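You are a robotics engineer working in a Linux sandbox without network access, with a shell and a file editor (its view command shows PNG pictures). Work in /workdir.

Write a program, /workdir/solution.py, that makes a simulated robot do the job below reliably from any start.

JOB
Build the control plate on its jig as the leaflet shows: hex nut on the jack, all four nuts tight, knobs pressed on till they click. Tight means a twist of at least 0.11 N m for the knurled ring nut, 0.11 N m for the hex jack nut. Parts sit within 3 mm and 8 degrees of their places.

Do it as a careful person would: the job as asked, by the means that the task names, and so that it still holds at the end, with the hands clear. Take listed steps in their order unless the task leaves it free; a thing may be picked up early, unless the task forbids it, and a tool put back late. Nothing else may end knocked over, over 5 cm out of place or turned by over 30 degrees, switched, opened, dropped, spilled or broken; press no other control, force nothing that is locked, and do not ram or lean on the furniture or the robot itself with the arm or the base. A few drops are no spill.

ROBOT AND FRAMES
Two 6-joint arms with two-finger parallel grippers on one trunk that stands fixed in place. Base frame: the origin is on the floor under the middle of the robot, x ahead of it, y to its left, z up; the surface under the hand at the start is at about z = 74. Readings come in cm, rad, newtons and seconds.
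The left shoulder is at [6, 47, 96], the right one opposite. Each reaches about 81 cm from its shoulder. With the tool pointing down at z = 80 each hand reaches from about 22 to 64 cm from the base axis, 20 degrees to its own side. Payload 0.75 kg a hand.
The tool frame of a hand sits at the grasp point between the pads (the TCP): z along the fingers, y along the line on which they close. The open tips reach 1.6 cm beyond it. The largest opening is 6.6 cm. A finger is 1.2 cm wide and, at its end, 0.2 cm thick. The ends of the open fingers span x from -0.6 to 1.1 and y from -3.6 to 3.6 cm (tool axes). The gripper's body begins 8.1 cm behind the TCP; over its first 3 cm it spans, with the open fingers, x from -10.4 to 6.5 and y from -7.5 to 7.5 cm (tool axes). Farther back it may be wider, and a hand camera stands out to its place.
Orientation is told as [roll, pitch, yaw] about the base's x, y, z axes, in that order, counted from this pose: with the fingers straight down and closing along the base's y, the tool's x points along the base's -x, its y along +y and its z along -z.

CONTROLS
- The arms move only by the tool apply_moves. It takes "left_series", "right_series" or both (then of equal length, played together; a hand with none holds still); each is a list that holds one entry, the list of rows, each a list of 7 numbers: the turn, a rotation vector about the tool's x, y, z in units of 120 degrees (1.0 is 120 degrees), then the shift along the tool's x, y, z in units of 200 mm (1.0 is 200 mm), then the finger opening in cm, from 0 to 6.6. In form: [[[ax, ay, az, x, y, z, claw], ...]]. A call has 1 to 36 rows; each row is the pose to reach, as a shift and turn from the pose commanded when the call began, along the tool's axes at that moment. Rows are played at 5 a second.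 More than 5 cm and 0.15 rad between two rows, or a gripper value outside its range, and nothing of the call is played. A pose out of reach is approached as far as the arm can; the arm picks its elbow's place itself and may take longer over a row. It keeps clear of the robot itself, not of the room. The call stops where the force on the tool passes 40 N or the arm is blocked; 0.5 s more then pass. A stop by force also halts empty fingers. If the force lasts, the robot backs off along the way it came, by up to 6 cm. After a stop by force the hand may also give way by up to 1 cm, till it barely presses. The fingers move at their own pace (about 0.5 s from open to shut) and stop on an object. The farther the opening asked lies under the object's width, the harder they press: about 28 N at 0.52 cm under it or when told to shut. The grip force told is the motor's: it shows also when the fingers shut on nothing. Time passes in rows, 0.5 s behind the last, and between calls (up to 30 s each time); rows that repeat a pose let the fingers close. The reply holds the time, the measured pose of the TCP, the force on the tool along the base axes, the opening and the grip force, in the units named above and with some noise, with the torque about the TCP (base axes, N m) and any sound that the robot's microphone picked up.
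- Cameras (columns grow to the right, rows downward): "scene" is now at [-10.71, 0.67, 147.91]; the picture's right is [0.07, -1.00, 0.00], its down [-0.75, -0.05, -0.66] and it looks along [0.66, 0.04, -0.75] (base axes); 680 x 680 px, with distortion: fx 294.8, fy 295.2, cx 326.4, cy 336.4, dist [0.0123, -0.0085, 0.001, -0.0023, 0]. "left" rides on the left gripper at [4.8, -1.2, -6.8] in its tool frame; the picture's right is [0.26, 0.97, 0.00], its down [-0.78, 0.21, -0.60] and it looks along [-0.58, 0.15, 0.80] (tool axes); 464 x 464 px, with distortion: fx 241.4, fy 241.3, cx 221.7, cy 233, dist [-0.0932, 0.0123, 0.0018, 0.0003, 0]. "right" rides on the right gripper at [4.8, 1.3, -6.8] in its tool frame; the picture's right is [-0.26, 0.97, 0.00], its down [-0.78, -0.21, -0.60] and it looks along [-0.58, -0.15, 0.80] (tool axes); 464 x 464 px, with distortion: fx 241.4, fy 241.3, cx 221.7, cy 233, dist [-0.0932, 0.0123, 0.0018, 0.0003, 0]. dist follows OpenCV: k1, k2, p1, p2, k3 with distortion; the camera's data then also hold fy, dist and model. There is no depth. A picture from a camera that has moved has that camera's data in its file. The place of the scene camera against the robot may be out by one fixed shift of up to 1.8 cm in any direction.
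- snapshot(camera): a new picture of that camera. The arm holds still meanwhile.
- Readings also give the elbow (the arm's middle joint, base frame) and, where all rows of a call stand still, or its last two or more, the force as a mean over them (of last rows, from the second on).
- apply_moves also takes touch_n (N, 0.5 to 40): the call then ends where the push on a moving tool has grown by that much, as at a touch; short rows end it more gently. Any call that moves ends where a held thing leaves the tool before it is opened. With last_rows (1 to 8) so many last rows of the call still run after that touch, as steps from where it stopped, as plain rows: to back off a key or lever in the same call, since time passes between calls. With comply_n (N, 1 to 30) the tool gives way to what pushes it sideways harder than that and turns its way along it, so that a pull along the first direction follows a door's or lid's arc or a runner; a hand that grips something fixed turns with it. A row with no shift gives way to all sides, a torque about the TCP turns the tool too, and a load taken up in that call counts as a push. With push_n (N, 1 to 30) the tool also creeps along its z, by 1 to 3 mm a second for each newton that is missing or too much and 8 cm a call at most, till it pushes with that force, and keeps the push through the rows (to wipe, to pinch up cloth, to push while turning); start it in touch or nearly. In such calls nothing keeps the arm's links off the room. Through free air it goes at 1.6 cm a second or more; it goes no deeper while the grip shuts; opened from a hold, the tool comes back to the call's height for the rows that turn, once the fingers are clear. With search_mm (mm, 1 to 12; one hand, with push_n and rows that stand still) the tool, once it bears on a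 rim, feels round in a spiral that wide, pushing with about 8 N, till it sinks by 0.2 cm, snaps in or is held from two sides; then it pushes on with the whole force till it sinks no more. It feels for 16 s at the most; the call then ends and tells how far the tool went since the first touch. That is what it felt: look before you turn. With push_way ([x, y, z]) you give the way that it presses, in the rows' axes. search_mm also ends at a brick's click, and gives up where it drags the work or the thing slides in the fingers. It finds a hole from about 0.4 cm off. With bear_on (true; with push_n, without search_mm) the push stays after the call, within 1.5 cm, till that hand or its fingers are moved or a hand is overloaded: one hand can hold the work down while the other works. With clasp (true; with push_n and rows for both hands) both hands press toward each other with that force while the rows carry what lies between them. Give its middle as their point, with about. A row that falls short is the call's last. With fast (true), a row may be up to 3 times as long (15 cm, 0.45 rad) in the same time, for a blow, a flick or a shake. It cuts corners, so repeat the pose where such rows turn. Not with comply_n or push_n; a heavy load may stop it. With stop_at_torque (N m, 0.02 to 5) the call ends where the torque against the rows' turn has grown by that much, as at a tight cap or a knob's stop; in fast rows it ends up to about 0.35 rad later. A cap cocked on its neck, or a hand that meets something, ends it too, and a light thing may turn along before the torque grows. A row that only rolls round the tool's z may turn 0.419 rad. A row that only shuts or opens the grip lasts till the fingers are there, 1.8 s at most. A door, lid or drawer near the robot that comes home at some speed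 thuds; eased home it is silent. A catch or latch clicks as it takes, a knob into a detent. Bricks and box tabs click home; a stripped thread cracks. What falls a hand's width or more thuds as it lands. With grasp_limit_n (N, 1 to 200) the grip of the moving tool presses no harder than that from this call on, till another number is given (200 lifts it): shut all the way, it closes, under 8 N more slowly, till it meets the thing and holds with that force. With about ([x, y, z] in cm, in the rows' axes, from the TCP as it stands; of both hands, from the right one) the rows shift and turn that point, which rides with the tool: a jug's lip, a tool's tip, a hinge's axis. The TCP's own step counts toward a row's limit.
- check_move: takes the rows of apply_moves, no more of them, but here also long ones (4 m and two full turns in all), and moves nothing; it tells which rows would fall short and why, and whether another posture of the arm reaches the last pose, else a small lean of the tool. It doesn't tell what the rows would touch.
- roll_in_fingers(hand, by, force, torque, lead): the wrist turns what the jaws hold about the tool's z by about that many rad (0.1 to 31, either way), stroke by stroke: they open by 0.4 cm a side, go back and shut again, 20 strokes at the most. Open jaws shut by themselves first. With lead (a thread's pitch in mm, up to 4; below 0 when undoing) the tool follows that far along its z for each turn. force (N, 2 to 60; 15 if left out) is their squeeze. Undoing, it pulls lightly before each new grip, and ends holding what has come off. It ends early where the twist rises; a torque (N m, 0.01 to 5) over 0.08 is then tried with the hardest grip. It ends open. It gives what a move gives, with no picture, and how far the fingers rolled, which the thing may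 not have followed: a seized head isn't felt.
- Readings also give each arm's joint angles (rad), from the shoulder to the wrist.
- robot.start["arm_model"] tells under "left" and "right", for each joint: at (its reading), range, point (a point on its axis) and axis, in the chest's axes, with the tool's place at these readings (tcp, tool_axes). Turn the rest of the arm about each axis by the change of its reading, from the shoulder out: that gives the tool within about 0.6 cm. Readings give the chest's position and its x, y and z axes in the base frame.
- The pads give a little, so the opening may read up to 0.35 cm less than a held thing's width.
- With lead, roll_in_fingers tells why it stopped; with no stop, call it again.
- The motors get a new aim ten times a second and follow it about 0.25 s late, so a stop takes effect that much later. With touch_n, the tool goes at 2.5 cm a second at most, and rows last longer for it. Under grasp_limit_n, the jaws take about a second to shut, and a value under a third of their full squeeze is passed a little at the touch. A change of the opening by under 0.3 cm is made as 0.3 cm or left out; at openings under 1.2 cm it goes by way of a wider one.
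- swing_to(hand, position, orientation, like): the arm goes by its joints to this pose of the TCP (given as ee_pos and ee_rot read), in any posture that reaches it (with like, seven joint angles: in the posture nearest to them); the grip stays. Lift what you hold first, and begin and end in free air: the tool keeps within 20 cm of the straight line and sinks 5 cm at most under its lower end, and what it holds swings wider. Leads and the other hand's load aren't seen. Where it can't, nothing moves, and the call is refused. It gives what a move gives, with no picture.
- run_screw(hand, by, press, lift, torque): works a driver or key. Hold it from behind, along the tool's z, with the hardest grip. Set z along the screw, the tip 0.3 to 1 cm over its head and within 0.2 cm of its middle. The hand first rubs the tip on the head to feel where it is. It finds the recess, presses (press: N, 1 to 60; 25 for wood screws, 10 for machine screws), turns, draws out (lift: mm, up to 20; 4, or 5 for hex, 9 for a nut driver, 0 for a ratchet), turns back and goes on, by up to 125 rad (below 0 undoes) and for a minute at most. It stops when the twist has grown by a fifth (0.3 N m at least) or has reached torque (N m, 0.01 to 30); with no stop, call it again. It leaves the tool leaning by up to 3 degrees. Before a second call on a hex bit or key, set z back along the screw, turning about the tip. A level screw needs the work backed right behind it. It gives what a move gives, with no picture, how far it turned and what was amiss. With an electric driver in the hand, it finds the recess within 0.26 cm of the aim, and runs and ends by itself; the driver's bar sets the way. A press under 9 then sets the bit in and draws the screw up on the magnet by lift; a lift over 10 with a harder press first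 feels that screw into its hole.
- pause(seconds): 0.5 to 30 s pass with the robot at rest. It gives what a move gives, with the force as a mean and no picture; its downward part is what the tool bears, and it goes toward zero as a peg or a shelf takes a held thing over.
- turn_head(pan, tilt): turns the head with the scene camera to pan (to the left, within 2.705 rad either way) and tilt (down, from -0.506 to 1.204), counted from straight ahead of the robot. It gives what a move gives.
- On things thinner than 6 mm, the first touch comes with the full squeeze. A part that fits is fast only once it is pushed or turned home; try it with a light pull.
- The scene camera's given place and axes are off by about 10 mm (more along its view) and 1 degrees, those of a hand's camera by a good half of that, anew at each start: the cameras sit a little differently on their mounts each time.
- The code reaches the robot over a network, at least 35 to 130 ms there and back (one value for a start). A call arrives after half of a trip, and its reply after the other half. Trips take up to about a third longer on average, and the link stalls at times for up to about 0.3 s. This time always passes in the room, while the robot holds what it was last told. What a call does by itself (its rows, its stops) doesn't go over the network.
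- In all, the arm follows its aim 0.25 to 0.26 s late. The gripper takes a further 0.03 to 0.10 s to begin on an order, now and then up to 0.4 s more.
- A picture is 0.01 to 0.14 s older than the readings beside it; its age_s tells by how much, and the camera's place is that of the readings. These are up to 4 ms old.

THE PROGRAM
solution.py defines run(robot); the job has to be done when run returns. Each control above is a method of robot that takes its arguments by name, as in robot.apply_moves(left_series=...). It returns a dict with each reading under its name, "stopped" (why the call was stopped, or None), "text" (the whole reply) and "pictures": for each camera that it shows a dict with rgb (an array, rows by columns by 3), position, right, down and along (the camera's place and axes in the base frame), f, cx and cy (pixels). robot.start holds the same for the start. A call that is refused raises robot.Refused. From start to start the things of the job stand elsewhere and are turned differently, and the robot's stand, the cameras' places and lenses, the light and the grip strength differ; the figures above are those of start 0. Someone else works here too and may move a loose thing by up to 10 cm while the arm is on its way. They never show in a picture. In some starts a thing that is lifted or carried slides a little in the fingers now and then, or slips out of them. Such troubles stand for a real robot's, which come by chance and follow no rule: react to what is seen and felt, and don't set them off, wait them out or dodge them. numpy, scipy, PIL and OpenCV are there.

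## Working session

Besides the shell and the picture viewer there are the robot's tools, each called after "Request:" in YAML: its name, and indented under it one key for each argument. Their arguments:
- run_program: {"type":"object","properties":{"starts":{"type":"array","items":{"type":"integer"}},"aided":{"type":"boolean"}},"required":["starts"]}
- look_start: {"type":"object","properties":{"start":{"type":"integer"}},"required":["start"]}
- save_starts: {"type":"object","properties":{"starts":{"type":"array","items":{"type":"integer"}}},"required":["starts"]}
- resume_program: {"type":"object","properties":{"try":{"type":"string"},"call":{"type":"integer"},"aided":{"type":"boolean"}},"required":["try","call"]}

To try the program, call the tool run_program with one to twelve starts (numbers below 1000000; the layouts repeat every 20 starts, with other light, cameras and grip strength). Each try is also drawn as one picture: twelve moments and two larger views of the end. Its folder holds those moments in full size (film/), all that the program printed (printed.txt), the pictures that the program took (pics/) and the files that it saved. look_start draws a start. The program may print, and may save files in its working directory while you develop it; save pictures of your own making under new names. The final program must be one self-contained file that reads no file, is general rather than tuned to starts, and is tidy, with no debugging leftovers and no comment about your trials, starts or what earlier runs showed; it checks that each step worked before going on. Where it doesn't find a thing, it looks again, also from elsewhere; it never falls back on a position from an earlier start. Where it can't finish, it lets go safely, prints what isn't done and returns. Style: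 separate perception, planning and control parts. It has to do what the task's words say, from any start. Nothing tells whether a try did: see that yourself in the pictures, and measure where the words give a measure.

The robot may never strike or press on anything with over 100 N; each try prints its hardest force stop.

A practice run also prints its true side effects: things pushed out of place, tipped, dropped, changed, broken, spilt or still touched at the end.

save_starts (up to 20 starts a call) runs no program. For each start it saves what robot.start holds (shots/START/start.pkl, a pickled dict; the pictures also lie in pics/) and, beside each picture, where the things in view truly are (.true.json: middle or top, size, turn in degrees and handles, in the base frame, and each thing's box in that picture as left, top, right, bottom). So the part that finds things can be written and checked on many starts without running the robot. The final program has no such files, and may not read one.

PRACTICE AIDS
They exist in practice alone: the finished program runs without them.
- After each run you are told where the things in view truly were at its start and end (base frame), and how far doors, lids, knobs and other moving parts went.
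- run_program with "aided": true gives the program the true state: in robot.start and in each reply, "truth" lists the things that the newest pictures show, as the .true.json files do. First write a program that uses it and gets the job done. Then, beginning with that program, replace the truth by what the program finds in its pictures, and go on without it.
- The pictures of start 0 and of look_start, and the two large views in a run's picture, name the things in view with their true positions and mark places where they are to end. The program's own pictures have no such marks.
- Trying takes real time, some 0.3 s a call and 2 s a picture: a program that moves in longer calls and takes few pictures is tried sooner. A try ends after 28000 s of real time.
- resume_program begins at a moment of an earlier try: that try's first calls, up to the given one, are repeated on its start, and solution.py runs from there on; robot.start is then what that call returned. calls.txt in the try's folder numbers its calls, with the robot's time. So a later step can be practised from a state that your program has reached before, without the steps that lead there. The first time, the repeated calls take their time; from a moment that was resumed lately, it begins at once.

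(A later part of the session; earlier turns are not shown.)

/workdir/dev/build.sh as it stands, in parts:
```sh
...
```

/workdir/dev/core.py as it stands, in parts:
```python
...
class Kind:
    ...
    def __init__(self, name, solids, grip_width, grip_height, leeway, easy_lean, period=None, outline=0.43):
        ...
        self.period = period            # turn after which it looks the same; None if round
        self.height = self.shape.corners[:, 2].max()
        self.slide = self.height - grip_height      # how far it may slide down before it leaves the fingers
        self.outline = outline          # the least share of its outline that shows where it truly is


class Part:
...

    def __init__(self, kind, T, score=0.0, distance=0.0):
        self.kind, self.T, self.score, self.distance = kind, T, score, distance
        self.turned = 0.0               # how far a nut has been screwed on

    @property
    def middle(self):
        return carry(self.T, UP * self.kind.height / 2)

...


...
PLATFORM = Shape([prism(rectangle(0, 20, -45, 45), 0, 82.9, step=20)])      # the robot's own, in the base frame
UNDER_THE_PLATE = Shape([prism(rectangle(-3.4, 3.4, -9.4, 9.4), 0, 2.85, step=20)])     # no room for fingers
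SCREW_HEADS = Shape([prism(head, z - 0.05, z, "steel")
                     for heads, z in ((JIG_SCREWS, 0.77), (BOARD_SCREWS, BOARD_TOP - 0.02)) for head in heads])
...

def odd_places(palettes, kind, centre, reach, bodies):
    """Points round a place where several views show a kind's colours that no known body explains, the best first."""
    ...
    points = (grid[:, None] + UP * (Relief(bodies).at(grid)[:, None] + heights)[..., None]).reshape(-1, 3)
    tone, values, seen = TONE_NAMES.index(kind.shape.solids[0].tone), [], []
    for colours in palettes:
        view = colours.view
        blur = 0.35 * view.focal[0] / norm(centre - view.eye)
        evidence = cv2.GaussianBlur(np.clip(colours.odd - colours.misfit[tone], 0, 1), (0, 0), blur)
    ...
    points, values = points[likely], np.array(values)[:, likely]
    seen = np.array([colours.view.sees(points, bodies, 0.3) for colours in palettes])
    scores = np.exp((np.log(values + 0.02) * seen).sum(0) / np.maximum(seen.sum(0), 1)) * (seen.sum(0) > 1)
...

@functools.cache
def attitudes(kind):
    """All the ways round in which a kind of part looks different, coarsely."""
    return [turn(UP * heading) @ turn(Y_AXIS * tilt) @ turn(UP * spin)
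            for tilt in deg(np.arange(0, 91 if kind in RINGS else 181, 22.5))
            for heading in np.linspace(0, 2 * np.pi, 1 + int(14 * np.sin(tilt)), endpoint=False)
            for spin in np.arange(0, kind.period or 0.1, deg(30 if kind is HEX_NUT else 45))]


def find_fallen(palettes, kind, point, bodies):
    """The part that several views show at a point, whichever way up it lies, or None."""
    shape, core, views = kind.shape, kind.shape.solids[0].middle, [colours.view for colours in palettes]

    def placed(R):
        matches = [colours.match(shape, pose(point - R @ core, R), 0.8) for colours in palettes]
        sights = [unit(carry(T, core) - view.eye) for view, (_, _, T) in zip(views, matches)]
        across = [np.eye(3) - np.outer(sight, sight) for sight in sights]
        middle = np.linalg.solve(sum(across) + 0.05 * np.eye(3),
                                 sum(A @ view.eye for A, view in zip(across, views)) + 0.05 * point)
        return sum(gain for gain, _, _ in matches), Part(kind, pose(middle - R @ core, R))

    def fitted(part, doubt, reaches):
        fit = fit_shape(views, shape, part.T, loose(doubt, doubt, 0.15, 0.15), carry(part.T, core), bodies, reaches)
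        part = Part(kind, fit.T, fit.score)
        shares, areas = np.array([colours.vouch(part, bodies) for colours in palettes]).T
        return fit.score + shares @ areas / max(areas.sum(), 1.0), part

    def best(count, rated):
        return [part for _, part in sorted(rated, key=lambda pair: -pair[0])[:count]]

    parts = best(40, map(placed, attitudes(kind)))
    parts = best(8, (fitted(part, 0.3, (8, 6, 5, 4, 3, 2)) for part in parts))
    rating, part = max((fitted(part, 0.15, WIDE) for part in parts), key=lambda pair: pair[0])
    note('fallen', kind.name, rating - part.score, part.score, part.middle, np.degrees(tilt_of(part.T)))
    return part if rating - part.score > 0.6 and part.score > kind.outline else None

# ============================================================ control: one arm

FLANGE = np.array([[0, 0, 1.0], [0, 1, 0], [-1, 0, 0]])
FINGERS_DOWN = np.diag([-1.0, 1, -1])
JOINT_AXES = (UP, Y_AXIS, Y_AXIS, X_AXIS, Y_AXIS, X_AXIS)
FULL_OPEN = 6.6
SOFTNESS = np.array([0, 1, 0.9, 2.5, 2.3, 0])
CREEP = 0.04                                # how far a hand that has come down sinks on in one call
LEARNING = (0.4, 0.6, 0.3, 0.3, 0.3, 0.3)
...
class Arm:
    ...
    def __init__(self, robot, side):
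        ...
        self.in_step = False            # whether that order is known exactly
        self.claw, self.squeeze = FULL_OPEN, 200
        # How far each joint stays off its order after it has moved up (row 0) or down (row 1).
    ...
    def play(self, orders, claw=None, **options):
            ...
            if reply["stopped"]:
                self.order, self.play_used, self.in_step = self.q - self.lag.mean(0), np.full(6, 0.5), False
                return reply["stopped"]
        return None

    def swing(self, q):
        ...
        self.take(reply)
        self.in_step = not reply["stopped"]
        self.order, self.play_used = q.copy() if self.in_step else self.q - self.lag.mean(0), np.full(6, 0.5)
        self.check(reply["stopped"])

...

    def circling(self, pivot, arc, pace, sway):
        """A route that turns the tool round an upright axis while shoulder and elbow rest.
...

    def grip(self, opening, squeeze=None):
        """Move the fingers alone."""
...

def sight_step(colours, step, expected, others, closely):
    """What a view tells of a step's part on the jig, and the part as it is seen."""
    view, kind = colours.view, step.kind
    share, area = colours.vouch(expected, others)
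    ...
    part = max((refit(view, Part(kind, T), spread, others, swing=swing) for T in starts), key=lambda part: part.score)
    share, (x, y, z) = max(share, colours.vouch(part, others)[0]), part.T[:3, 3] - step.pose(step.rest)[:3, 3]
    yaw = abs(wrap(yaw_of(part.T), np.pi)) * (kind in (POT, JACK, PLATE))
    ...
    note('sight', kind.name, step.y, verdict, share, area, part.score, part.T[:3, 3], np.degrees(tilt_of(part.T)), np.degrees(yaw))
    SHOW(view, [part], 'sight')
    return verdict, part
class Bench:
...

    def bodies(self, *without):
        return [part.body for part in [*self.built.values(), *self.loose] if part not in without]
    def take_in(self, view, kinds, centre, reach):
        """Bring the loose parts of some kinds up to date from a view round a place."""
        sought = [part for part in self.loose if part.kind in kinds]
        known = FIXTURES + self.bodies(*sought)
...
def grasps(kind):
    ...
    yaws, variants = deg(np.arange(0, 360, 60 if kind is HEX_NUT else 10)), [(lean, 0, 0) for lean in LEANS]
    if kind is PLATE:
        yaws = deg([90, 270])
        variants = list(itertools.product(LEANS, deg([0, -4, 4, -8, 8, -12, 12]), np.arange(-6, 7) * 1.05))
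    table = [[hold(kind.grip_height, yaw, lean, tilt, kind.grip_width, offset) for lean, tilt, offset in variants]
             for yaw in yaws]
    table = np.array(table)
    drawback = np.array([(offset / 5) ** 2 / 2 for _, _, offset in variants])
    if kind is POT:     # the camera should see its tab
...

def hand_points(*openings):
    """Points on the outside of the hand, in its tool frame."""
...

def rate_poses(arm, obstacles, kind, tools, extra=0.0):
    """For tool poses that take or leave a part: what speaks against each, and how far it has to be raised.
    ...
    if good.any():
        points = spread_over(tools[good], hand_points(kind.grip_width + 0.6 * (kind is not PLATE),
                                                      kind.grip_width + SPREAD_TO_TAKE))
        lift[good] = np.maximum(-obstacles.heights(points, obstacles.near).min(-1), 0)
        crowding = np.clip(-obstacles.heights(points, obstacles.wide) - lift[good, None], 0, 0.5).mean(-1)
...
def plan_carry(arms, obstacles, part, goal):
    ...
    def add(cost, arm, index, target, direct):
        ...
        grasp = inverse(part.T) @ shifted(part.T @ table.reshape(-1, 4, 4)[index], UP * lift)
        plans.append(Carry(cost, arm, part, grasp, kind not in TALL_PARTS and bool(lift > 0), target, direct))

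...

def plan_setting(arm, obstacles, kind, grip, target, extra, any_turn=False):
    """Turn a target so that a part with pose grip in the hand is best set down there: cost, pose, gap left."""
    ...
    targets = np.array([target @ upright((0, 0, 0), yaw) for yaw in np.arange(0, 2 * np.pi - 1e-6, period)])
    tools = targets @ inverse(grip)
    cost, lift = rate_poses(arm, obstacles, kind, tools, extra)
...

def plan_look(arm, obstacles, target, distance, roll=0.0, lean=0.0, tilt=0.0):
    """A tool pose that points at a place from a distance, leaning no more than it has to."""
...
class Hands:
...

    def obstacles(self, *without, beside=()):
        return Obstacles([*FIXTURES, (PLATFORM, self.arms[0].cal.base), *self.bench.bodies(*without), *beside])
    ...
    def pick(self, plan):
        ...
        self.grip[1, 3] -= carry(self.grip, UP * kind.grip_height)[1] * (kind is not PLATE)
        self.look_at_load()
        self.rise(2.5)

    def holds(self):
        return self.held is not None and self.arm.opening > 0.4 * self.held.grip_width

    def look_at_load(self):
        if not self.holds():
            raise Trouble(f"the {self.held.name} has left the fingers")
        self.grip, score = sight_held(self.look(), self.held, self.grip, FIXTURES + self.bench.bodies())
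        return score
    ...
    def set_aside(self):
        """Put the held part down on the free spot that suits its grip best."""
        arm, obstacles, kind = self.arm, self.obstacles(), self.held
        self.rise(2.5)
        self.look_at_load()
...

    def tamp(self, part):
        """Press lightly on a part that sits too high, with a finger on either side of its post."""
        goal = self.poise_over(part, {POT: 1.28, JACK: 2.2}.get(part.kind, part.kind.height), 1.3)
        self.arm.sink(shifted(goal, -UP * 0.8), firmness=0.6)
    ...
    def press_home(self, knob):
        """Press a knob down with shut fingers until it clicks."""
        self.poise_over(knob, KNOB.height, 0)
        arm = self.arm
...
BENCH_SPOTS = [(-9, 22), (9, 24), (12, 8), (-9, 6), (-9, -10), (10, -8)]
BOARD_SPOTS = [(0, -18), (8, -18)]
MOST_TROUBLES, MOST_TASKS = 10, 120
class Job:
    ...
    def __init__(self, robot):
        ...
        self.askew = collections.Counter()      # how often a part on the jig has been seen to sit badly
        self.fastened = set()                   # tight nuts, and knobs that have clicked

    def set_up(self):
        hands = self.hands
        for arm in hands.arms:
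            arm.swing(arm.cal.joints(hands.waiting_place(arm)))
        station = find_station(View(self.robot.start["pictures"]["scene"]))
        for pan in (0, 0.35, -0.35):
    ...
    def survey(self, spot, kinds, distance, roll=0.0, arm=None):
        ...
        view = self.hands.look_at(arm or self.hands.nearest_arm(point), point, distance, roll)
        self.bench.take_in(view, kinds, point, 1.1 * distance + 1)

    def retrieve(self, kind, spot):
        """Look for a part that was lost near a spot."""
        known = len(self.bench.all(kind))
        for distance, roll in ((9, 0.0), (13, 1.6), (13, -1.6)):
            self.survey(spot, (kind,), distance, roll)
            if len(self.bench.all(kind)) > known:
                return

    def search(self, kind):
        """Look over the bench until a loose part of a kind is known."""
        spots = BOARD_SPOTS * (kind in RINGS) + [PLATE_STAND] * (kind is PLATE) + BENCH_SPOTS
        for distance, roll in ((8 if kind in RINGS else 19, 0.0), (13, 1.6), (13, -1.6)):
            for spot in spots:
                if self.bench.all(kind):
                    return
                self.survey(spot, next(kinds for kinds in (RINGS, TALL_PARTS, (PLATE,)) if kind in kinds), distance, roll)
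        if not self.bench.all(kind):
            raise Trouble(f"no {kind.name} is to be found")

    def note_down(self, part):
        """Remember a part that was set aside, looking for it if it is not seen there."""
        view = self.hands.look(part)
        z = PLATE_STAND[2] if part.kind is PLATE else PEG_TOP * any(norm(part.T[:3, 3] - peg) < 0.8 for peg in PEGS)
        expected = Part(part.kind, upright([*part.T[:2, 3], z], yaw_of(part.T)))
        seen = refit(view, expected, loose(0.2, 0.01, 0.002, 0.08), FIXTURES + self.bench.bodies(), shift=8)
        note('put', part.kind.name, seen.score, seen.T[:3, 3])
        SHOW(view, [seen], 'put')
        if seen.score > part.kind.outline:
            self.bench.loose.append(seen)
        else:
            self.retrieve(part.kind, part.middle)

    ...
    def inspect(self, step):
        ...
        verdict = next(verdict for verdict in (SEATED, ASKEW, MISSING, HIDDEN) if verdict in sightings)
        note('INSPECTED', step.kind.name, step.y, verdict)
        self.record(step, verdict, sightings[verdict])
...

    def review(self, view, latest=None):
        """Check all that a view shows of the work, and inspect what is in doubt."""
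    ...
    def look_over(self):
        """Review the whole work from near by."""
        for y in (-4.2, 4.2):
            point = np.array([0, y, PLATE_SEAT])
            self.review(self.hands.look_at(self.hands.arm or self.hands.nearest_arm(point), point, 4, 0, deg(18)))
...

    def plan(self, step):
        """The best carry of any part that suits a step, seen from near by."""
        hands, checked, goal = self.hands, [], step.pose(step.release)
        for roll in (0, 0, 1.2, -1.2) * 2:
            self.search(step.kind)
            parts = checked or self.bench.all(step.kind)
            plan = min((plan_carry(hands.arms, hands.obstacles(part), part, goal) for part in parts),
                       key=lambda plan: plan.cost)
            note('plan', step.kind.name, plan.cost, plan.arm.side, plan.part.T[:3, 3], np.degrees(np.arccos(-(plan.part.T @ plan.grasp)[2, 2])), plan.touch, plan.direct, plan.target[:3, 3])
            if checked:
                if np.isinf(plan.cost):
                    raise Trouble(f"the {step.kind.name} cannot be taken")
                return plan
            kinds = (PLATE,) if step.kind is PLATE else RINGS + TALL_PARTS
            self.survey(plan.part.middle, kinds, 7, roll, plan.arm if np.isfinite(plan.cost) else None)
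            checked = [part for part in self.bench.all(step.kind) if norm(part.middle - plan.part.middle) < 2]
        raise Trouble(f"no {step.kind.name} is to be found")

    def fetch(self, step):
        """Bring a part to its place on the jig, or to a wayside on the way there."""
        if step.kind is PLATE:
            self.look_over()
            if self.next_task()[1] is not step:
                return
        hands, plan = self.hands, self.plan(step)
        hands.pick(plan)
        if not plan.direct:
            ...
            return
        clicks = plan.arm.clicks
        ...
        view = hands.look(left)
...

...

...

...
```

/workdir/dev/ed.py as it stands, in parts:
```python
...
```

```bash
cd /workdir; cat > /tmp/e4.py <<'EOF'
import sys; sys.path.insert(0,'/workdir/dev')
from ed import *
# models
sub(m,'''        self.height = self.shape.corners[:, 2].max()
''','''        self.height = self.shape.corners[:, 2].max()
        self.core = solids[0].middle    # the middle of its main body
''')
sub(m,'''    def __init__(self, kind, T, score=0.0, distance=0.0):
        self.kind, self.T, self.score, self.distance = kind, T, score, distance
''','''    fallen = False                      # whether it was found by the search that allows any way up

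    def __init__(self, kind, T, score=0.0, distance=0.0):
        self.kind, self.T, self.score, self.distance = kind, T, score, distance
''')
sub(m,'''UNDER_THE_PLATE = Shape([prism(rectangle(-3.4, 3.4, -9.4, 9.4), 0, 2.85, step=20)])     # no room for fingers
''','''# Where the fingers would close on something else instead of the plate.
FOOT_OF_STAND = Shape([prism(rectangle(9, 15, -9.4, 9.4), 0, 0.55, step=20)])
TOP_OF_JIG = Shape([prism(rectangle(-3.4, 3.4, -9.4, 9.4), 0, 2.85, step=20)])
''')
# perception
between(f,'def find_fallen',None,'''def find_fallen(palettes, kind, point, bodies):
    """The part that several views show at a point, whichever way up it lies, or None."""
    shape, core, views = kind.shape, kind.core, [colours.view for colours in palettes]

    def placed(R):
        matches = [colours.match(shape, pose(point - R @ core, R), 0.8) for colours in palettes]
        sights = [unit(carry(T, core) - view.eye) for view, (_, _, T) in zip(views, matches)]
        across = [np.eye(3) - np.outer(sight, sight) for sight in sights]
        middle = np.linalg.solve(sum(across) + 0.05 * np.eye(3),
                                 sum(A @ view.eye for A, view in zip(across, views)) + 0.05 * point)
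        return sum(gain for gain, _, _ in matches), Part(kind, pose(middle - R @ core, R))

    def fitted(part, doubt, reaches):
        fit = fit_shape(views, shape, part.T, loose(doubt, doubt, 0.15, 0.15), carry(part.T, core), bodies, reaches)
        points = carry(fit.T, shape.points[::2])
        heights = np.min([points[:, 2]] + [other.distance(carry(inverse(T), points)) for other, T in bodies], axis=0)
        part = Part(kind, fit.T, fit.score * (heights > -0.15).mean())
        shares, areas = np.array([colours.vouch(part, bodies) for colours in palettes]).T
        return part.score + shares @ areas / max(areas.sum(), 1.0), part

    def best(count, rated):
        return [part for _, part in sorted(rated, key=lambda pair: -pair[0])[:count]]

    parts = best(40, map(placed, attitudes(kind)))
    parts = best(8, (fitted(part, 0.3, (8, 6, 5, 4, 3, 2)) for part in parts))
    rating, part = max((fitted(part, 0.15, WIDE) for part in parts), key=lambda pair: pair[0])
    note('fallen', kind.name, rating - part.score, part.score, part.middle, np.degrees(tilt_of(part.T)))
    for view in views: SHOW(view, [part], f'fallen{views.index(view)}')
    if rating - part.score < 0.6 or part.score < kind.outline + 0.05:
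        return None
    if kind in RINGS and part.T[2, 2] < 0:
        part.T = part.T @ twist(np.r_[0, 0, 0, X_AXIS * np.pi], core)
    part.fallen = True
    return part
''')
sub(f,'''    tone, values, seen = TONE_NAMES.index(kind.shape.solids[0].tone), [], []''','''    tone, values = TONE_NAMES.index(kind.shape.solids[0].tone), []''')
between(see,'def sight_step','    view, kind = colours.view, step.kind','''def sits_right(step, part):
    x, y, z = part.T[:3, 3] - step.pose(step.rest)[:3, 3]
    yaw = abs(wrap(yaw_of(part.T), 2 * np.pi if part.kind is POT else np.pi)) * (part.kind in (POT, JACK, PLATE))
    return np.hypot(x, y) < 0.25 and z < step.slack and tilt_of(part.T) < step.tilt and yaw < MOST_YAW


def sight_step(colours, step, expected, others, closely):
    """What a view tells of a step's part on the jig, and the part as it is seen."""
''')
between(see,'    share, (x, y, z) = max(share','    SHOW(view, [part], \'sight\')','''    share = max(share, colours.vouch(part, others)[0])
    verdict = MISSING if share < 0.45 else SEATED if sits_right(step, part) and part.score > kind.outline else ASKEW
    note('sight', kind.name, step.y, verdict, share, area, part.score, part.T[:3, 3], np.degrees(tilt_of(part.T)), np.degrees(yaw_of(part.T)))
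''')
sub(see,'''    def bodies(self, *without):''','''    def near(self, kind, point):
        return [part for part in self.all(kind) if norm(part.middle - point) < 2]

    def bodies(self, *without):''')
sub(see,'sought = [part for part in self.loose if part.kind in kinds]','sought = [part for part in self.loose if part.kind in kinds and not part.fallen]')
s=open(see).read().rstrip('\n')+'''

    def take_in_fallen(self, views, kind, point):
        """Bring the loose part at a point up to date from several views; gives it, if it is there."""
        sought = self.near(kind, point)
        known = FIXTURES + self.bodies(*sought)
        found = find_fallen([Colours(view, known) for view in views], kind, point, known)
        self.loose = [part for part in self.loose if part not in sought or not (found or part.fallen)]
        self.loose += [found] if found else []
        return found
'''
open(see,'w').write(s)
# planning
between(p,'@functools.cache\ndef grasps','    if kind is PLATE:\n        yaws','''def grasp_yaws(kind):
    return deg([90, 270] if kind is PLATE else np.arange(0, 360, 60 if kind is HEX_NUT else 10))


@functools.cache
def grasps(kind):
    """Ways to hold a kind of part, by turn about its axis and by variant, and what speaks against each."""
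    variants = [(lean, 0, 0) for lean in LEANS]
''')
between(p,'    if kind is PLATE:\n        yaws','    drawback = np.array([(offset','''    if kind is PLATE:
        variants = list(itertools.product(LEANS, deg([0, -4, 4, -8, 8, -12, 12]), np.arange(-6, 7) * 1.05))
    table = np.array([[hold(kind.grip_height, yaw, lean, tilt, kind.grip_width, offset)
                       for lean, tilt, offset in variants] for yaw in grasp_yaws(kind)])
''')
sub(p,'''def hand_points(*openings):''','''@functools.cache
def side_grasps(kind):
    """Ways to hold a small part from any side that keep clear of its own body, and what speaks against each."""
    waist = UP * (kind.height / 2 if kind in RINGS else kind.grip_height + 0.33)
    points = hand_points(kind.grip_width + 0.2, kind.grip_width + SPREAD_TO_TAKE)
    table, drawback = [], []
    for yaw, lean, offset in itertools.product(grasp_yaws(kind), deg(np.arange(-130, 131, 10)), (-0.3, 0, 0.3)):
        R = turn(UP * yaw) @ turn(Y_AXIS * lean) @ FINGERS_DOWN
        T = pose(waist - R @ (TIP + (offset, 0, -0.2 - kind.leeway)), R)
        if kind.shape.distance(carry(T, points)).min() > 0:
            table.append(T)
            drawback.append((lean / kind.easy_lean) ** 2 / 5 + abs(offset))
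    return np.array(table), np.array(drawback)


def hand_points(*openings):''')
sub(p,'def rate_poses(arm, obstacles, kind, tools, extra=0.0):','def rate_poses(arm, obstacles, kind, tools, extra=0.0, openings=None):')
between(p,'        points = spread_over(tools[good]','        lift[good] =','''        openings = openings or (kind.grip_width + 0.6 * (kind is not PLATE), kind.grip_width + SPREAD_TO_TAKE)
        points = spread_over(tools[good], hand_points(*openings))
''')
sub(p,'''        plans.append(Carry(cost, arm, part, grasp, kind not in TALL_PARTS and bool(lift > 0), target, direct))''','''        touch = lift > 0 and (kind in RINGS or kind is PLATE and part.T[2, 3] < 1)
        plans.append(Carry(cost, arm, part, grasp, bool(touch), target, direct))''')
between(p,'def plan_setting','    tools = targets @','''def plan_righting(arms, obstacles, part):
    """The best way to take a small part that has fallen over, so that it can be set aside more upright."""
    table, drawback = side_grasps(part.kind)
    plans = []
    for arm in arms:
        cost, lift = rate_poses(arm, obstacles, part.kind, part.T @ table)
        best = (cost + drawback).argmin()
        grasp = inverse(part.T) @ shifted(part.T @ table[best], UP * lift[best])
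        plans.append(Carry(cost[best], arm, part, grasp, False, None, False))
    return min(plans, key=lambda plan: plan.cost)


def plan_drag(obstacles, part):
    """The level shift that takes a part to the most open and even ground near by."""
    points = carry(part.T, part.kind.shape.points[::2])
    around = (points[:, None] + level(circle(1.2, sides=6), 0)).reshape(-1, 3)

    def cost(shift):
        in_the_way = obstacles.relief.at(np.array([around + shift * share for share in (0.3, 0.6, 1)]))
        off_the_bench = 1 - on_bench(around + 2 * shift).mean()
        return np.maximum(in_the_way - points[:, 2].min(), 0).mean() + in_the_way[-1].std() + 9 * off_the_bench

    return min(level(circle(3.2), 0), key=cost)


def plan_touch(arm, obstacles, point, opening):
    """A tool pose with the finger tips on a point."""
    table = upright(point - UP * KNOB.grip_height) @ grasps(KNOB)[0].reshape(-1, 4, 4)
    cost, _ = rate_poses(arm, obstacles, KNOB, table, 0.1, (opening, opening + 0.6))
    if np.isinf(cost.min()):
        raise Trouble("there is no room for the fingers")
    return table[cost.argmin()]


def plan_setting(arm, obstacles, kind, grip, target, extra, any_turn=False):
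    """Turn a target so that a part with pose grip in the hand is best set down there: cost, pose, gap left."""
    period = deg(10) if any_turn or kind.period is None or kind is HEX_NUT else kind.period
    targets = np.array([upright(target[:3, 3], yaw) @ pose(R=target[:3, :3])
                        for yaw in np.arange(0, 2 * np.pi - 1e-6, period)])
''')
sub(p,'''def plan_look(''','''def plan_aside(arm, obstacles, kind, grip, places):
    """The pose at one of some places in which a held part is best let go: upright, or else as nearly so as can be."""
    turns = [np.eye(3)] + [turn(Y_AXIS * lean) @ FINGERS_DOWN @ grip[:3, :3] for lean in LEANS]
    settings = []
    for place, R in itertools.product(places, turns):
        target = place @ pose(-UP * (kind.shape.corners @ R[2]).min(), R)
        if kind is PLATE:
            target = target if R is turns[0] else place @ upright((0, 0, 0), np.arctan2(*R[:2, 1])) @ inverse(place) @ target
        cost, target, _ = plan_setting(arm, obstacles, kind, grip, target, 1.5, kind is not PLATE)
        settings.append((cost + 3 * (tilt_of(R) / kind.easy_lean) ** 2 + (R is not turns[0]), target))
    cost, target = min(settings, key=lambda setting: setting[0])
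    if np.isinf(cost):
        raise Trouble(f"the {kind.name} cannot be set down as it is held")
    return target


def plan_look(''')
# control
sub(a,'''                self.order, self.play_used, self.in_step = self.q - self.lag.mean(0), np.full(6, 0.5), False
                return reply["stopped"]
        return None
''','''                self.lose_step()
                return reply["stopped"]
        return None

    def lose_step(self):
        """Guess the order, after the robot has changed it by itself."""
        self.order, self.play_used, self.in_step = self.q - self.lag.mean(0), np.full(6, 0.5), False
''')
between(a,'''        self.in_step = not reply["stopped"]''','        self.check(reply["stopped"])','''        self.lose_step()
        if not reply["stopped"]:
            self.order, self.in_step = q.copy(), True
''')
sub(a,'''    def circling(self''','''    def wipe(self, shift):
        """Feel down to what lies under the tool, and bear on it lightly through a level shift."""
        route = [self.q] * 8 + self.path([shifted(self.tool, shift)], 0.25)
        self.follow(route, free=False, push_n=3, push_way=(-self.tool[2, :3]).tolist())
        self.lose_step()

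    def circling(self''')
between(a,'    def grip(self, opening',None,'''    def grip(self, opening):
        """Move the fingers alone."""
        self.play([self.order], opening)
''')
sub(a,'self.claw, self.squeeze = FULL_OPEN, 200','self.claw = FULL_OPEN')
between(j,'    def obstacles(self','    @property\n    def load','''    def obstacles(self, part=None, *beside):
        """All that is known, but for a part that is to be handled."""
        beside += (FOOT_OF_STAND,) * (part is not None and part.kind is PLATE and part.T[2, 3] > 1)
        return Obstacles([*FIXTURES, (PLATFORM, self.arms[0].cal.base), *self.bench.bodies(part),
                          *[(shape, np.eye(4)) for shape in beside]])

''')
sub(j,'''        self.look_at_load()
        self.rise(2.5)

    def holds(self):
        return self.held is not None and self.arm.opening > 0.4 * self.held.grip_width

    def look_at_load(self):
        if not self.holds():
            raise Trouble(f"the {self.held.name} has left the fingers")
''','''        if self.look_at_load() < kind.outline - 0.1:
            arm.grip(kind.grip_width + SPREAD_TO_TAKE)
            self.held, part.fallen = None, kind is not PLATE
            self.bench.loose.append(part)
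            raise Trouble(f"the {kind.name} has tipped in the fingers")
        self.rise(2.5)
        self.feel_load()

    def holds(self):
        return self.held is not None and self.arm.opening > 0.4 * self.held.grip_width

    def feel_load(self):
        if not self.holds():
            raise Trouble(f"the {self.held.name} has left the fingers")

    def look_at_load(self):
        self.feel_load()
''')
between(j,'        arm, obstacles, kind = self.arm, self.obstacles(), self.held\n        self.rise(2.5)','    def tamp(self, part)','''        obstacles = self.obstacles()
        self.rise(2.5)
        self.look_at_load()
        places = [place for place in waysides(self.arms, obstacles, self.held) if place[2, 3] != PEG_TOP]
        return self.put(plan_aside(self.arm, obstacles, self.held, self.grip, places), extra=1.5)

    def let_go(self):
        self.arm.relax()
        if self.arm.opening > 0.08:
            self.arm.grip(self.arm.opening + 1.2)
        self.held = None
        self.rise(2.6)

    def poise_over(self, part, point, opening):
        """Bring the finger tips just over a point of a part; gives the tool pose that touches it."""
        arm = self.nearest_arm(point)
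        goal = plan_touch(arm, self.obstacles(part), point, opening)
        self.go(arm, shifted(goal, UP * (SHAFT_TOP + 2 - point[2])), opening)
        self.look()
        arm.move(shifted(goal, UP * 0.7), pace=0.8)
        arm.glide(shifted(goal, UP * 0.2))
        return goal

    def drag(self, part):
        """Draw a part that cannot be taken into the open, with shut fingers; tells where they have left it."""
        top = carry(part.T, part.kind.shape.corners)[:, 2].max()
        shift = plan_drag(self.obstacles(part), part)
        self.poise_over(part, np.r_[carry(part.T, part.kind.core)[:2], top], 0)
        self.arm.wipe(shift)
        note('dragged', shift, self.arm.tip, self.arm.force)
        self.bench.loose.remove(part)
        self.rise(3.5)
        return part.middle + shift

''')
sub(j,'''        goal = self.poise_over(part, {POT: 1.28, JACK: 2.2}.get(part.kind, part.kind.height), 1.3)''','''        shoulder = {POT: 1.28, JACK: 2.2}.get(part.kind, part.kind.height)
        goal = self.poise_over(part, carry(part.T, UP * shoulder), 1.3)''')
sub(j,'self.poise_over(knob, KNOB.height, 0)','self.poise_over(knob, carry(knob.T, UP * KNOB.height), 0)')
# job
sub(j,'''        self.fastened = set()  ''','''        self.troubles = collections.Counter()   # how often a step has gone wrong
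        self.fastened = set()  ''')
between(j,'        self.bench.take_in(view, kinds, point, 1.1','    def note_down','''        self.bench.take_in(view, kinds, point, 1.1 * distance + 1)
        return view

    def scrutinise(self, kind, point):
        """Look at a point from three sides for a small part, whichever way up it lies."""
        views = [self.hands.look_at(self.hands.nearest_arm(point), point, 6, roll) for roll in (0, 2.1, -2.1)]
        return self.bench.take_in_fallen(views, kind, point)

    def retrieve(self, kind, spot):
        """Look for a part that was lost near a spot."""
        known, views = len(self.bench.all(kind)), []
        for distance, roll in ((9, 0.0), (13, 1.6), (13, -1.6)):
            views.append(self.survey(spot, (kind,), distance, roll))
            if len(self.bench.all(kind)) > known:
                return
        if kind is not PLATE:
            for point in odd_places(views, kind, np.array([*spot[:2], 0.0]), 13, FIXTURES + self.bench.bodies()):
                if self.scrutinise(kind, point):
                    return

    def search(self, kind):
        """Look over the bench, quickly and then thoroughly, until a loose part of a kind is known."""
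        spots = BOARD_SPOTS * (kind in RINGS) + [PLATE_STAND] * (kind is PLATE) + BENCH_SPOTS
        kinds = next(kinds for kinds in (RINGS, TALL_PARTS, (PLATE,)) if kind in kinds)
        for spot in spots:
            if not self.bench.all(kind):
                self.survey(spot, kinds, 8 if kind in RINGS else 19)
        for spot in JIG_SPOTS + spots:
            if not self.bench.all(kind):
                self.retrieve(kind, spot)
        return self.bench.all(kind)

''')
sub(j,'BOARD_SPOTS = [(0, -18), (8, -18)]','BOARD_SPOTS, JIG_SPOTS = [(0, -18), (8, -18)], [(0, -4.2), (0, 4.2)]')
sub(j,'''        for y in (-4.2, 4.2):
            point = np.array([0, y, PLATE_SEAT])''','''        for spot in JIG_SPOTS:
            point = np.array([*spot, PLATE_SEAT])''')
sub(f,'def odd_places(palettes, kind, centre, reach, bodies):','def odd_places(views, kind, centre, reach, bodies):')
sub(f,'''    for colours in palettes:
        view = colours.view
        blur =''','''    for view in views:
        colours, blur = Colours(view, bodies),''')
sub(f,'seen = np.array([colours.view.sees(points, bodies, 0.3) for colours in palettes])','seen = np.array([view.sees(points, bodies, 0.3) for view in views])')
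sub(f,'def find_fallen(palettes, kind, point, bodies):','def find_fallen(views, kind, point, bodies):')
sub(f,'shape, core, views = kind.shape, kind.core, [colours.view for colours in palettes]','shape, core, palettes = kind.shape, kind.core, [Colours(view, bodies) for view in views]')
sub(see,'find_fallen([Colours(view, known) for view in views], kind, point, known)','find_fallen(views, kind, point, known)')
between(j,"        note('INSPECTED'",'    def review','''        seen = sightings[verdict]
        unclear = verdict == ASKEW and seen.score < step.kind.outline + 0.07 and step.kind is not PLATE
        if unclear and self.uppermost(step) is step and not (was_built and self.bench.built[step].turned):
            self.record(step, MISSING, None)
            seen = self.scrutinise(step.kind, carry(seen.T, step.kind.core))
            if seen and not sits_nearly(step, seen):
                return
            verdict = MISSING if seen is None else SEATED if sits_right(step, seen) else ASKEW
        note('INSPECTED', step.kind.name, step.y, verdict)
        self.record(step, verdict, seen)
        if verdict == MISSING and was_built:
            self.retrieve(step.kind, point)

''')
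sub(see,'def sits_right(step, part):','''def sits_nearly(step, part):
    return norm(part.T[:2, 3] - (0, step.y)) < 0.5 and tilt_of(part.T) < deg(20)


def sits_right(step, part):''')
between(j,'    def plan(self, step):','        clicks = plan.arm.clicks','''    def plan(self, step):
        """The best carry of any part that suits a step, seen from near by."""
        hands, kind, checked, goal = self.hands, step.kind, [], step.pose(step.release)
        for roll in (0, 0, 1.2, -1.2) * 2:
            parts = checked or self.search(kind)
            if not parts:
                break
            plan = min((plan_carry(hands.arms, hands.obstacles(part), part, goal) for part in parts),
                       key=lambda plan: plan.cost)
            part, possible = plan.part, np.isfinite(plan.cost)
            note('plan', kind.name, plan.cost, plan.arm.side, part.T[:3, 3], np.degrees(np.arccos(-(part.T @ plan.grasp)[2, 2])), plan.touch, plan.direct, plan.target[:3, 3])
            if checked:
                return plan if possible or kind is PLATE else plan_righting(hands.arms, hands.obstacles(part), part)
            if not part.fallen:
                kinds = (PLATE,) if kind is PLATE else RINGS + TALL_PARTS
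                self.survey(part.middle, kinds, 7, roll, plan.arm if possible else None)
            if kind is not PLATE and (part.fallen or self.troubles[step] > 1 or not self.bench.near(kind, part.middle)):
                self.scrutinise(kind, carry(part.T, kind.core))
            checked = self.bench.near(kind, part.middle)
        self.troubles[step] += 3
        self.inspect(step)
        raise Trouble(f"no {kind.name} is to be found")

    def fetch(self, step):
        """Bring a part to its place on the jig, or to where it can better be taken."""
        if step.kind is PLATE:
            self.look_over()
            if self.next_task()[1] is not step:
                return
        hands, plan = self.hands, self.plan(step)
        if sits_right(step, plan.part):
            self.record(step, SEATED, plan.part)
        elif np.isinf(plan.cost) or self.troubles[step] == 5 and step.kind not in TALL_PARTS:
            self.troubles[step] += 1
            self.retrieve(step.kind, hands.drag(plan.part))
        else:
            hands.pick(plan)
            if plan.direct:
                self.mount(step, plan.target)
            elif plan.target is None:
                self.troubles[step] += 1
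                self.note_down(hands.set_aside())
            else:
                self.note_down(hands.put(plan.target, PIN_TOP if plan.target[2, 3] > 1 else None))

    def mount(self, step, target):
        """Put the held part in its place, and look how it and the rest sit."""
        hands = self.hands
''')
sub(j,'''        clicks = plan.arm.clicks
        left = hands.put(plan.target, step.gate)''','''        clicks = hands.arm.clicks
        arm, left = hands.arm, hands.put(target, step.gate)''')
sub(j,'step in self.bench.built and plan.arm.clicks > clicks','step in self.bench.built and arm.clicks > clicks')
sub(j,'''        hands = self.hands
        clicks = hands.arm.clicks
        arm, left = hands.arm, hands.put(target, step.gate)
        view = hands.look(left)''','''        arm, clicks = self.hands.arm, self.hands.arm.clicks
        left = self.hands.put(target, step.gate)
        view = self.hands.look(left)''')
between(j,'        obstacles = hands.obstacles(part, beside=','        self.askew[step] = 0\n        self.note_down','''        obstacles = hands.obstacles(part, *[TOP_OF_JIG] * (part.kind is PLATE))
        plan = plan_carry(hands.arms, obstacles, part, waysides(hands.arms, obstacles, part.kind)[0])
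        if np.isinf(plan.cost):
            raise Trouble(f"the {step.kind.name} cannot be taken off")
        hands.pick(plan)
''')
sub(j,'''        hands, part = self.hands, self.bench.built.pop(step)
''','''        hands, part = self.hands, self.bench.built.pop(step)
        self.troubles[step] += 1
''')
between(j,'    def build(self):','    def withdraw','''    def build(self):
        for _ in range(MOST_TASKS):
            if self.next_task() is None:
                return
            task, step = self.next_task()
            if self.troubles[step] > MOST_TROUBLES:
                raise Trouble(f"the {step.kind.name} keeps going wrong")
            CHECK(self, task.__name__, step)
            try:
                task(step)
            except Trouble as trouble:
                note('TROUBLE', trouble)
                print(f"Going on after a mishap: {trouble}.")
                self.troubles[step] += 1
                self.recover(step)
        raise Trouble("the parts keep coming off")

''')
sub(j,'''                note('TROUBLE in recovery', trouble)
                continue
''','''                note('TROUBLE in recovery', trouble)
                print(f"While freeing the hand: {trouble}.")
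''')
EOF
python3 /tmp/e4.py; bash dev/build.sh; python3 -m pyflakes dev/core.py 2>&1 | head; grep -n "def plan_aside" -A18 src/7_plan.py
```

```text
python3.13: No module named pyflakes
224:def plan_aside(arm, obstacles, kind, grip, places):
225-    """The pose at one of some places in which a held part is best let go: upright, or else as nearly so as can be."""
226-    turns = [np.eye(3)] + [turn(Y_AXIS * lean) @ FINGERS_DOWN @ grip[:3, :3] for lean in LEANS]
227-    settings = []
228-    for place, R in itertools.product(places, turns):
229-        target = place @ pose(-UP * (kind.shape.corners @ R[2]).min(), R)
230-        if kind is PLATE:
231-            target = target if R is turns[0] else place @ upright((0, 0, 0), np.arctan2(*R[:2, 1])) @ inverse(place) @ target
232-        cost, target, _ = plan_setting(arm, obstacles, kind, grip, target, 1.5, kind is not PLATE)
233-        settings.append((cost + 3 * (tilt_of(R) / kind.easy_lean) ** 2 + (R is not turns[0]), target))
234-    cost, target = min(settings, key=lambda setting: setting[0])
235-    if np.isinf(cost):
236-        raise Trouble(f"the {kind.name} cannot be set down as it is held")
237-    return target
238-
239-
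240-def plan_look(arm, obstacles, target, distance, roll=0.0, lean=0.0, tilt=0.0):
241-    """A tool pose that points at a place from a distance, leaning no more than it has to."""
242-    out = np.asarray(target) - arm.shoulder
```

```bash
cd /workdir; cat > /tmp/e5.py <<'EOF'
import sys; sys.path.insert(0,'/workdir/dev')
from ed import *
between(p,'    turns = [np.eye(3)] + [turn(Y_AXIS * lean)','    cost, target = min(settings','''    turns, settings = [turn(Y_AXIS * lean) @ FINGERS_DOWN @ grip[:3, :3] for lean in LEANS], []
    for place, R in itertools.product(places, [np.eye(3)] + [turn(-UP * yaw_of(R)) @ R for R in turns]):
        target = place @ pose(-UP * (kind.shape.corners @ R[2]).min(), R)
        cost, target, _ = plan_setting(arm, obstacles, kind, grip, target, 1.5, kind is not PLATE)
        settings.append((cost + 4 * (tilt_of(R) / kind.easy_lean) ** 2, target))
''')
sub('/workdir/dev/main.py',"""        job=load(path); job.robot=job.hands.robot=robot
""","""        job=load(path); job.robot=job.hands.robot=robot
        if not hasattr(job,'troubles'): job.troubles=collections.Counter()
""")
sub('/workdir/dev/t31.py','''t=time.process_time(); P=[Colours(v,bodies) for v in vs]''','t=time.process_time(); P=vs')
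sub('/workdir/dev/t32.py','P=[Colours(v,bodies) for v in vs]','P=vs')
EOF
python3 /tmp/e5.py; bash dev/build.sh; cat > dev/t33.py <<'EOF'
import sys; sys.path.insert(0,'/workdir/dev')
from t31 import *
import main
core.SHOWN[0]=None
def ck(run,n):
    cks=sorted(glob.glob(f'/workdir/runs/{run}/ck*.pkl')); c=[c for c in cks if int(c[-8:-4])>=n][0]; print(c); return pickle.load(open(c,'rb'))[1]
def found(fs,c,kind):
    vs=[getview(f'/workdir/runs/{f}.pkl') for f in fs]; d=vs[-1][1]; vs=[v for v,_ in vs]
    bodies=FIXTURES+[(KINDS[k].shape,T) for k,T in d['bodies']+d['loose'] if not(k==kind.name and norm(T[:2,3]-np.array(c[:2]))<1)]
    return find_fallen(vs,kind,odd_places(vs,kind,np.array(c,float),12,bodies)[0],bodies)
def report(job,part,goal):
    h=job.hands; job.bench.loose=[p for p in job.bench.loose if not(p.kind is part.kind and norm(p.middle-part.middle)<3)]+[part]; O=h.obstacles(part); t=time.process_time()
    pl=plan_carry(h.arms,O,part,goal); lean=lambda pl:np.degrees(np.arccos(-(part.T@pl.grasp)[2,2])).round(1)
    print(' carry',pl.cost,pl.direct,pl.arm.side,lean(pl))
    if part.kind is not PLATE:
        pl=plan_righting(h.arms,O,part); print(' right',pl.cost,pl.arm.side,lean(pl),'rel',np.degrees(np.arccos(-pl.grasp[2,2])).round(1))
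        if np.isfinite(pl.cost):
            places=[p for p in waysides(h.arms,O,part.kind) if p[2,3]!=PEG_TOP]; T=plan_aside(pl.arm,O,part.kind,inverse(pl.grasp),places)
            print(' aside',T[:3,3].round(2),np.degrees(tilt_of(T)).round(1),np.degrees(np.arccos(-(T@pl.grasp)[2,2])).round(1))
    top=carry(part.T,part.kind.shape.corners)[:,2].max(); pt=np.r_[carry(part.T,part.kind.core)[:2],top]
    print(' drag',plan_drag(O,part).round(1), np.degrees(np.arccos(-plan_touch(h.nearest_arm(pt),O,pt,0)[2,2])).round(1),'cpu',round(time.process_time()-t,1))
if __name__=='__main__':
    for k,run,n in (('147','035_start147',540),('150','035_start150',449),('132','034_start132',467)):
        report(ck(run,n),found(*CASES[k]),upright((0,6.3,3.65)))
    job=ck('035_start155',247); report(job,found(['035_start155/v0234_sight','035_start155/v0236_sight','035_start155/v0249_found'],(0,-6.3,0),JACK),upright((0,-6.3,.78)))
    for kind,z in ((POT,1.2),(KNOB,.98),(JACK,.78),(RING_NUT,.83),(HEX_NUT,.75)):
        for yaw in (0,2):
            print(kind.name,yaw); job.bench.loose=[]; report(job,Part(kind,upright((-9,5,z),yaw)@pose(R=turn(Y_AXIS*np.pi/2)@turn(UP*(1.2 if kind is POT else 0)))),upright((0,2.1,3.0)))
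    job=ck('035_start144',323); report(job,job.bench.all(PLATE)[0],upright((0,0,3.4)))
EOF
python3 dev/t33.py 2>&1 | grep -v "odd \|fallen "
```

```text
/workdir/runs/035_start147/ck0540.pkl
 carry inf True left 37.5
 right inf left 92.5 rel 130.0
 drag [2.3 2.3 0. ] 6.0 cpu 0.4
/workdir/runs/035_start150/ck0449.pkl
 carry inf True left 74.4
 right 0.5195731290297008 left 14.9 rel 60.0
 aside [-15.    -9.5    0.23] 15.0 45.0
 drag [-0.  -3.2  0. ] 0.0 cpu 0.3
/workdir/runs/034_start132/ck0467.pkl
 carry 5.057497271108312 True right 43.9
 right 1.1615010523451774 right 28.9 rel 60.0
 aside [-15.    -4.5    0.31] 20.0 40.0
 drag [-2.3  2.3  0. ] 0.0 cpu 0.3
/workdir/runs/035_start155/ck0247.pkl
 carry 3.0797092438312412 True right 25.7
 right 1.3213884688839304 right 25.7 rel 30.0
 aside [-15.     5.5    0.07] 5.0 25.0
 drag [-3.1 -0.8  0. ] 0.0 cpu 0.7
pot 0
 carry inf True left 90.0
 right 1.7711156909776231 right 30.0 rel 60.0
 aside [-10.    10.5    0.31] 15.0 45.0
 drag [0.8 3.1 0. ] 0.0 cpu 0.9
pot 2
 carry inf True left 90.0
 right 0.7933751916777844 left 20.0 rel 70.0
 aside [-15.    10.5    0.51] 25.0 45.0
 drag [2.3 2.3 0. ] 0.0 cpu 0.3
knob 0
 carry 6.2758895126044525 True right 45.9
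 right 1.1261850066292391 right 30.0 rel 60.0
 aside [-10.    10.5    0.26] 15.0 45.0
 drag [2.3 2.3 0. ] 0.0 cpu 0.5
knob 2
 carry inf True left 90.0
 right 0.500000000047272 left 20.0 rel 70.0
 aside [-15.    10.5    0.42] 25.0 45.0
 drag [3.2 0.  0. ] 0.0 cpu 0.3
jack 0
 carry inf True left 90.0
 right 0.7826479309771744 right 20.0 rel 70.0
 aside [-10.    10.5    0.33] 25.0 45.0
 drag [0.8 3.1 0. ] 0.0 cpu 0.3
jack 2
 carry inf True left 90.0
 right 0.7812500002204842 left 20.0 rel 70.0
 aside [-15.    10.5    0.33] 25.0 45.0
 drag [3.2 0.  0. ] 0.0 cpu 0.3
ring nut 0
 carry inf True left 90.0
 right 0.9309428588781055 right 30.0 rel 60.0
 aside [-10.    10.5    0.22] 15.0 45.0
 drag [3.2 0.  0. ] 0.0 cpu 0.5
ring nut 2
 carry inf True left 90.0
 right 0.41322314053074966 left 20.0 rel 70.0
 aside [-15.    10.5    0.42] 30.0 40.0
 drag [3.2 0.  0. ] 0.0 cpu 0.3
hex nut 0
 carry inf True left 90.0
 right 0.05347794976106572 left 0.0 rel 90.0
 aside [-15.     5.5    0.61] 45.0 45.0
 drag [3.2 0.  0. ] 0.0 cpu 0.2
hex nut 2
 carry inf True left 90.0
 right 0.4132231405314381 left 20.0 rel 70.0
 aside [-15.    10.5    0.43] 30.0 40.0
 drag [3.2 0.  0. ] 0.0 cpu 0.2
/workdir/runs/035_start144/ck0323.pkl
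Traceback (most recent call last):
  File "/workdir/dev/t33.py", line 29, in <module>
    job=ck('035_start144',323); report(job,job.bench.all(PLATE)[0],upright((0,0,3.4)))
                                ~~~~~~^^^^^^^^^^^^^^^^^^^^^^^^^^^^^^^^^^^^^^^^^^^^^^^^
  File "/workdir/dev/t33.py", line 12, in report
    h=job.hands; job.bench.loose=[p for p in job.bench.loose if not(p.kind is part.kind and norm(p.middle-part.middle)<3)]+[part]; O=h.obstacles(part); t=time.process_time()
                                                                                                                                     ~~~~~~~~~~~^^^^^^
  File "/workdir/dev/core.py", line 1806, in obstacles
    beside += (FOOT_OF_STAND,) * (part is not None and part.kind is PLATE and part.T[2, 3] > 1)
              ~~~~~~~~~~~~~~~~~^~~~~~~~~~~~~~~~~~~~~~~~~~~~~~~~~~~~~~~~~~~~~~~~~~~~~~~~~~~~~~~~
TypeError: can't multiply sequence by non-int of type 'numpy.bool'
```

```bash
cd /workdir; cat > /tmp/e6.py <<'EOF'
import sys; sys.path.insert(0,'/workdir/dev')
from ed import *
sub(j,'''        beside += (FOOT_OF_STAND,) * (part is not None and part.kind is PLATE and part.T[2, 3] > 1)
''','''        if part and part.kind is PLATE and part.T[2, 3] > 1:
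            beside += (FOOT_OF_STAND,)
''')
sub(p,'''        best = (cost + drawback).argmin()
''','''        cost += drawback + RELAY_COST
        best = cost.argmin()
''')
sub(j,'''            if checked:
                return plan if possible or kind is PLATE else plan_righting(hands.arms, hands.obstacles(part), part)
''','''            if checked and part.fallen:
                return min(plan, plan_righting(hands.arms, hands.obstacles(part), part), key=lambda plan: plan.cost)
            if checked:
                return plan
''')
EOF
python3 /tmp/e6.py; bash dev/build.sh; python3 dev/t33.py 2>&1 | grep -v "odd \|fallen " | tail -12; for r in 035_start147 035_start150 034_start132 035_start155 035_start144 032_start120 035_start148; do echo $r; grep TASK runs/$r/log.txt | awk '{print $1,$3,$4,$5}' | tr '\n' ';' | cut -c1-900; echo; done
```

```text
 carry inf True left 90.0
 right 3.9185430880865897 right 30.0 rel 60.0
 aside [-10.    10.5    0.22] 15.0 45.0
 drag [3.2 0.  0. ] 0.0 cpu 0.2
hex nut 2
 carry inf True left 90.0
 right 3.9182356103894067 right 30.0 rel 60.0
 aside [-10.    10.5    0.22] 15.0 45.0
 drag [3.2 0.  0. ] 0.0 cpu 0.2
/workdir/runs/035_start144/ck0323.pkl
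 carry inf True left 11.4
 drag [-3.2  0.   0. ] 0.0 cpu 0.4
035_start147
[61] fetch pot 6.300;[70] fetch pot 6.300;[101] fetch pot 2.100;[127] fetch pot -2.100;[158] fetch jack -6.300;[186] fetch plate 0;[224] fetch washer 6.300;[251] fetch washer 6.300;[289] fetch washer 2.100;[322] fetch washer -2.100;[354] fetch washer -6.300;[379] fetch ring nut;[402] fasten ring nut;[497] fetch ring nut;[540] fetch washer -6.300;[881] fetch washer -6.300;[1222] fetch washer -6.300;[1397] fetch washer -6.300;[1698] fetch washer -6.300;[2039] fetch washer -6.300;[2380] fetch washer -6.300;[2573] fetch washer -6.300;

035_start150
[61] fetch pot 6.300;[93] fetch pot 2.100;[124] take_off pot 2.100;[146] fetch pot 2.100;[174] fetch pot -2.100;[207] fetch jack -6.300;[237] fetch plate 0;[266] fetch washer 6.300;[293] fetch washer 2.100;[322] fetch washer -2.100;[353] fetch washer -6.300;[383] fetch ring nut;[408] fetch ring nut;[449] fetch washer 6.300;[512] fetch washer 6.300;[575] fetch washer 6.300;[638] fetch washer 6.300;[701] fetch washer 6.300;[764] fetch washer 6.300;[827] fetch washer 6.300;[890] fetch washer 6.300;[953] fetch washer 6.300;[1016] fetch washer 6.300;

034_start132
[60] fetch pot 6.300;[89] fetch pot 2.100;[117] fetch pot -2.100;[148] fetch jack -6.300;[182] fetch plate 0;[212] fetch washer 6.300;[234] fetch washer 2.100;[266] fetch washer -2.100;[299] fetch washer -6.300;[338] fetch ring nut;[366] fasten ring nut;[467] fetch washer 6.300;[533] fetch washer 6.300;[597] fetch washer 6.300;[661] fetch washer 6.300;[725] fetch washer 6.300;[789] fetch washer 6.300;[853] fetch washer 6.300;[917] fetch washer 6.300;

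035_start155
[61] fetch pot 6.300;[86] fetch pot 2.100;[113] fetch pot -2.100;[139] fetch jack -6.300;[162] fetch jack -6.300;[198] tamp jack -6.300;[219] tamp jack -6.300;[236] take_off jack -6.300;[247] fetch jack -6.300;[368] tamp jack -6.300;[389] tamp jack -6.300;[410] take_off jack -6.300;[419] fetch plate 0;[431] tamp jack -6.300;[449] take_off jack -6.300;[460] fetch jack -6.300;[581] tamp jack -6.300;[602] tamp jack -6.300;[618] take_off jack -6.300;

035_start144
[63] fetch pot 6.300;[92] fetch pot 2.100;[123] fetch pot 2.100;[154] fetch pot -2.100;[191] fetch pot -2.100;[219] fetch jack -6.300;[242] fetch jack -6.300;[274] fetch plate 0;[296] fetch plate 0;[323] fetch plate 0;[336] fetch plate 0;[349] fetch plate 0;[362] fetch plate 0;[375] fetch plate 0;[388] fetch plate 0;[401] fetch plate 0;[414] fetch plate 0;

032_start120
[59] fetch pot 6.300;[84] fetch pot 2.100;[116] fetch pot -2.100;[142] fetch jack -6.300;[167] fetch plate 0;[192] fetch plate 0;[232] fetch plate 0;[272] fetch plate 0;[312] fetch plate 0;[352] fetch plate 0;[392] fetch plate 0;[432] fetch plate 0;

035_start148
[60] fetch pot 6.300;[93] fetch pot 2.100;[119] fetch pot -2.100;[140] fetch jack -6.300;[173] fetch plate 0;[208] fetch washer 6.300;[238] fetch washer 2.100;[263] fetch washer -2.100;[286] fetch washer -6.300;[314] fetch ring nut;[347] take_off ring nut;[371] tamp washer 6.300;[396] tamp washer 6.300;[422] fetch washer 6.300;[488] fetch washer 6.300;[552] fetch washer 6.300;[616] fetch washer 6.300;[680] fetch washer 6.300;[744] fetch washer 6.300;[808] fetch washer 6.300;[872] fetch washer 6.300;[936] fetch washer 6.300;[1000] fetch washer 6.300;
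```

```bash
cd /workdir; cat > dev/resume.json <<'EOF'
{"147":"/workdir/runs/035_start147/ck0540.pkl","150":"/workdir/runs/035_start150/ck0449.pkl","132":"/workdir/runs/034_start132/ck0467.pkl","155":"/workdir/runs/035_start155/ck0198.pkl","144":"/workdir/runs/035_start144/ck0323.pkl","120":"/workdir/runs/032_start120/ck0192.pkl"}
EOF
cat > dev/opts.py <<'EOF'
from harness import *
import main
FIRST=[]
def stop(s,task,step,job):
    FIRST.append(step)
    return time.time()-main.T0>15*60 or step.kind is not FIRST[0].kind
def before(s,job):
    if s==155: job.inspect(STAGES[1][0])
    if s in (147,150,132): job.retrieve(WASHER,np.array([0,job.next_task()[1].y,0.]))
def after(s,job): pass
EOF
sed -n 320,326p runs/035_start144/calls.txt | cut -c1-150; cat solution.py
```

```text
320 507.5 s apply_moves
321 507.6 s snapshot
322 510.6 s apply_moves
323 510.7 s snapshot
324 514.0 s apply_moves
325 514.1 s snapshot
326 516.9 s apply_moves
import sys; sys.path.insert(0,'/workdir/dev')
from main import run
```

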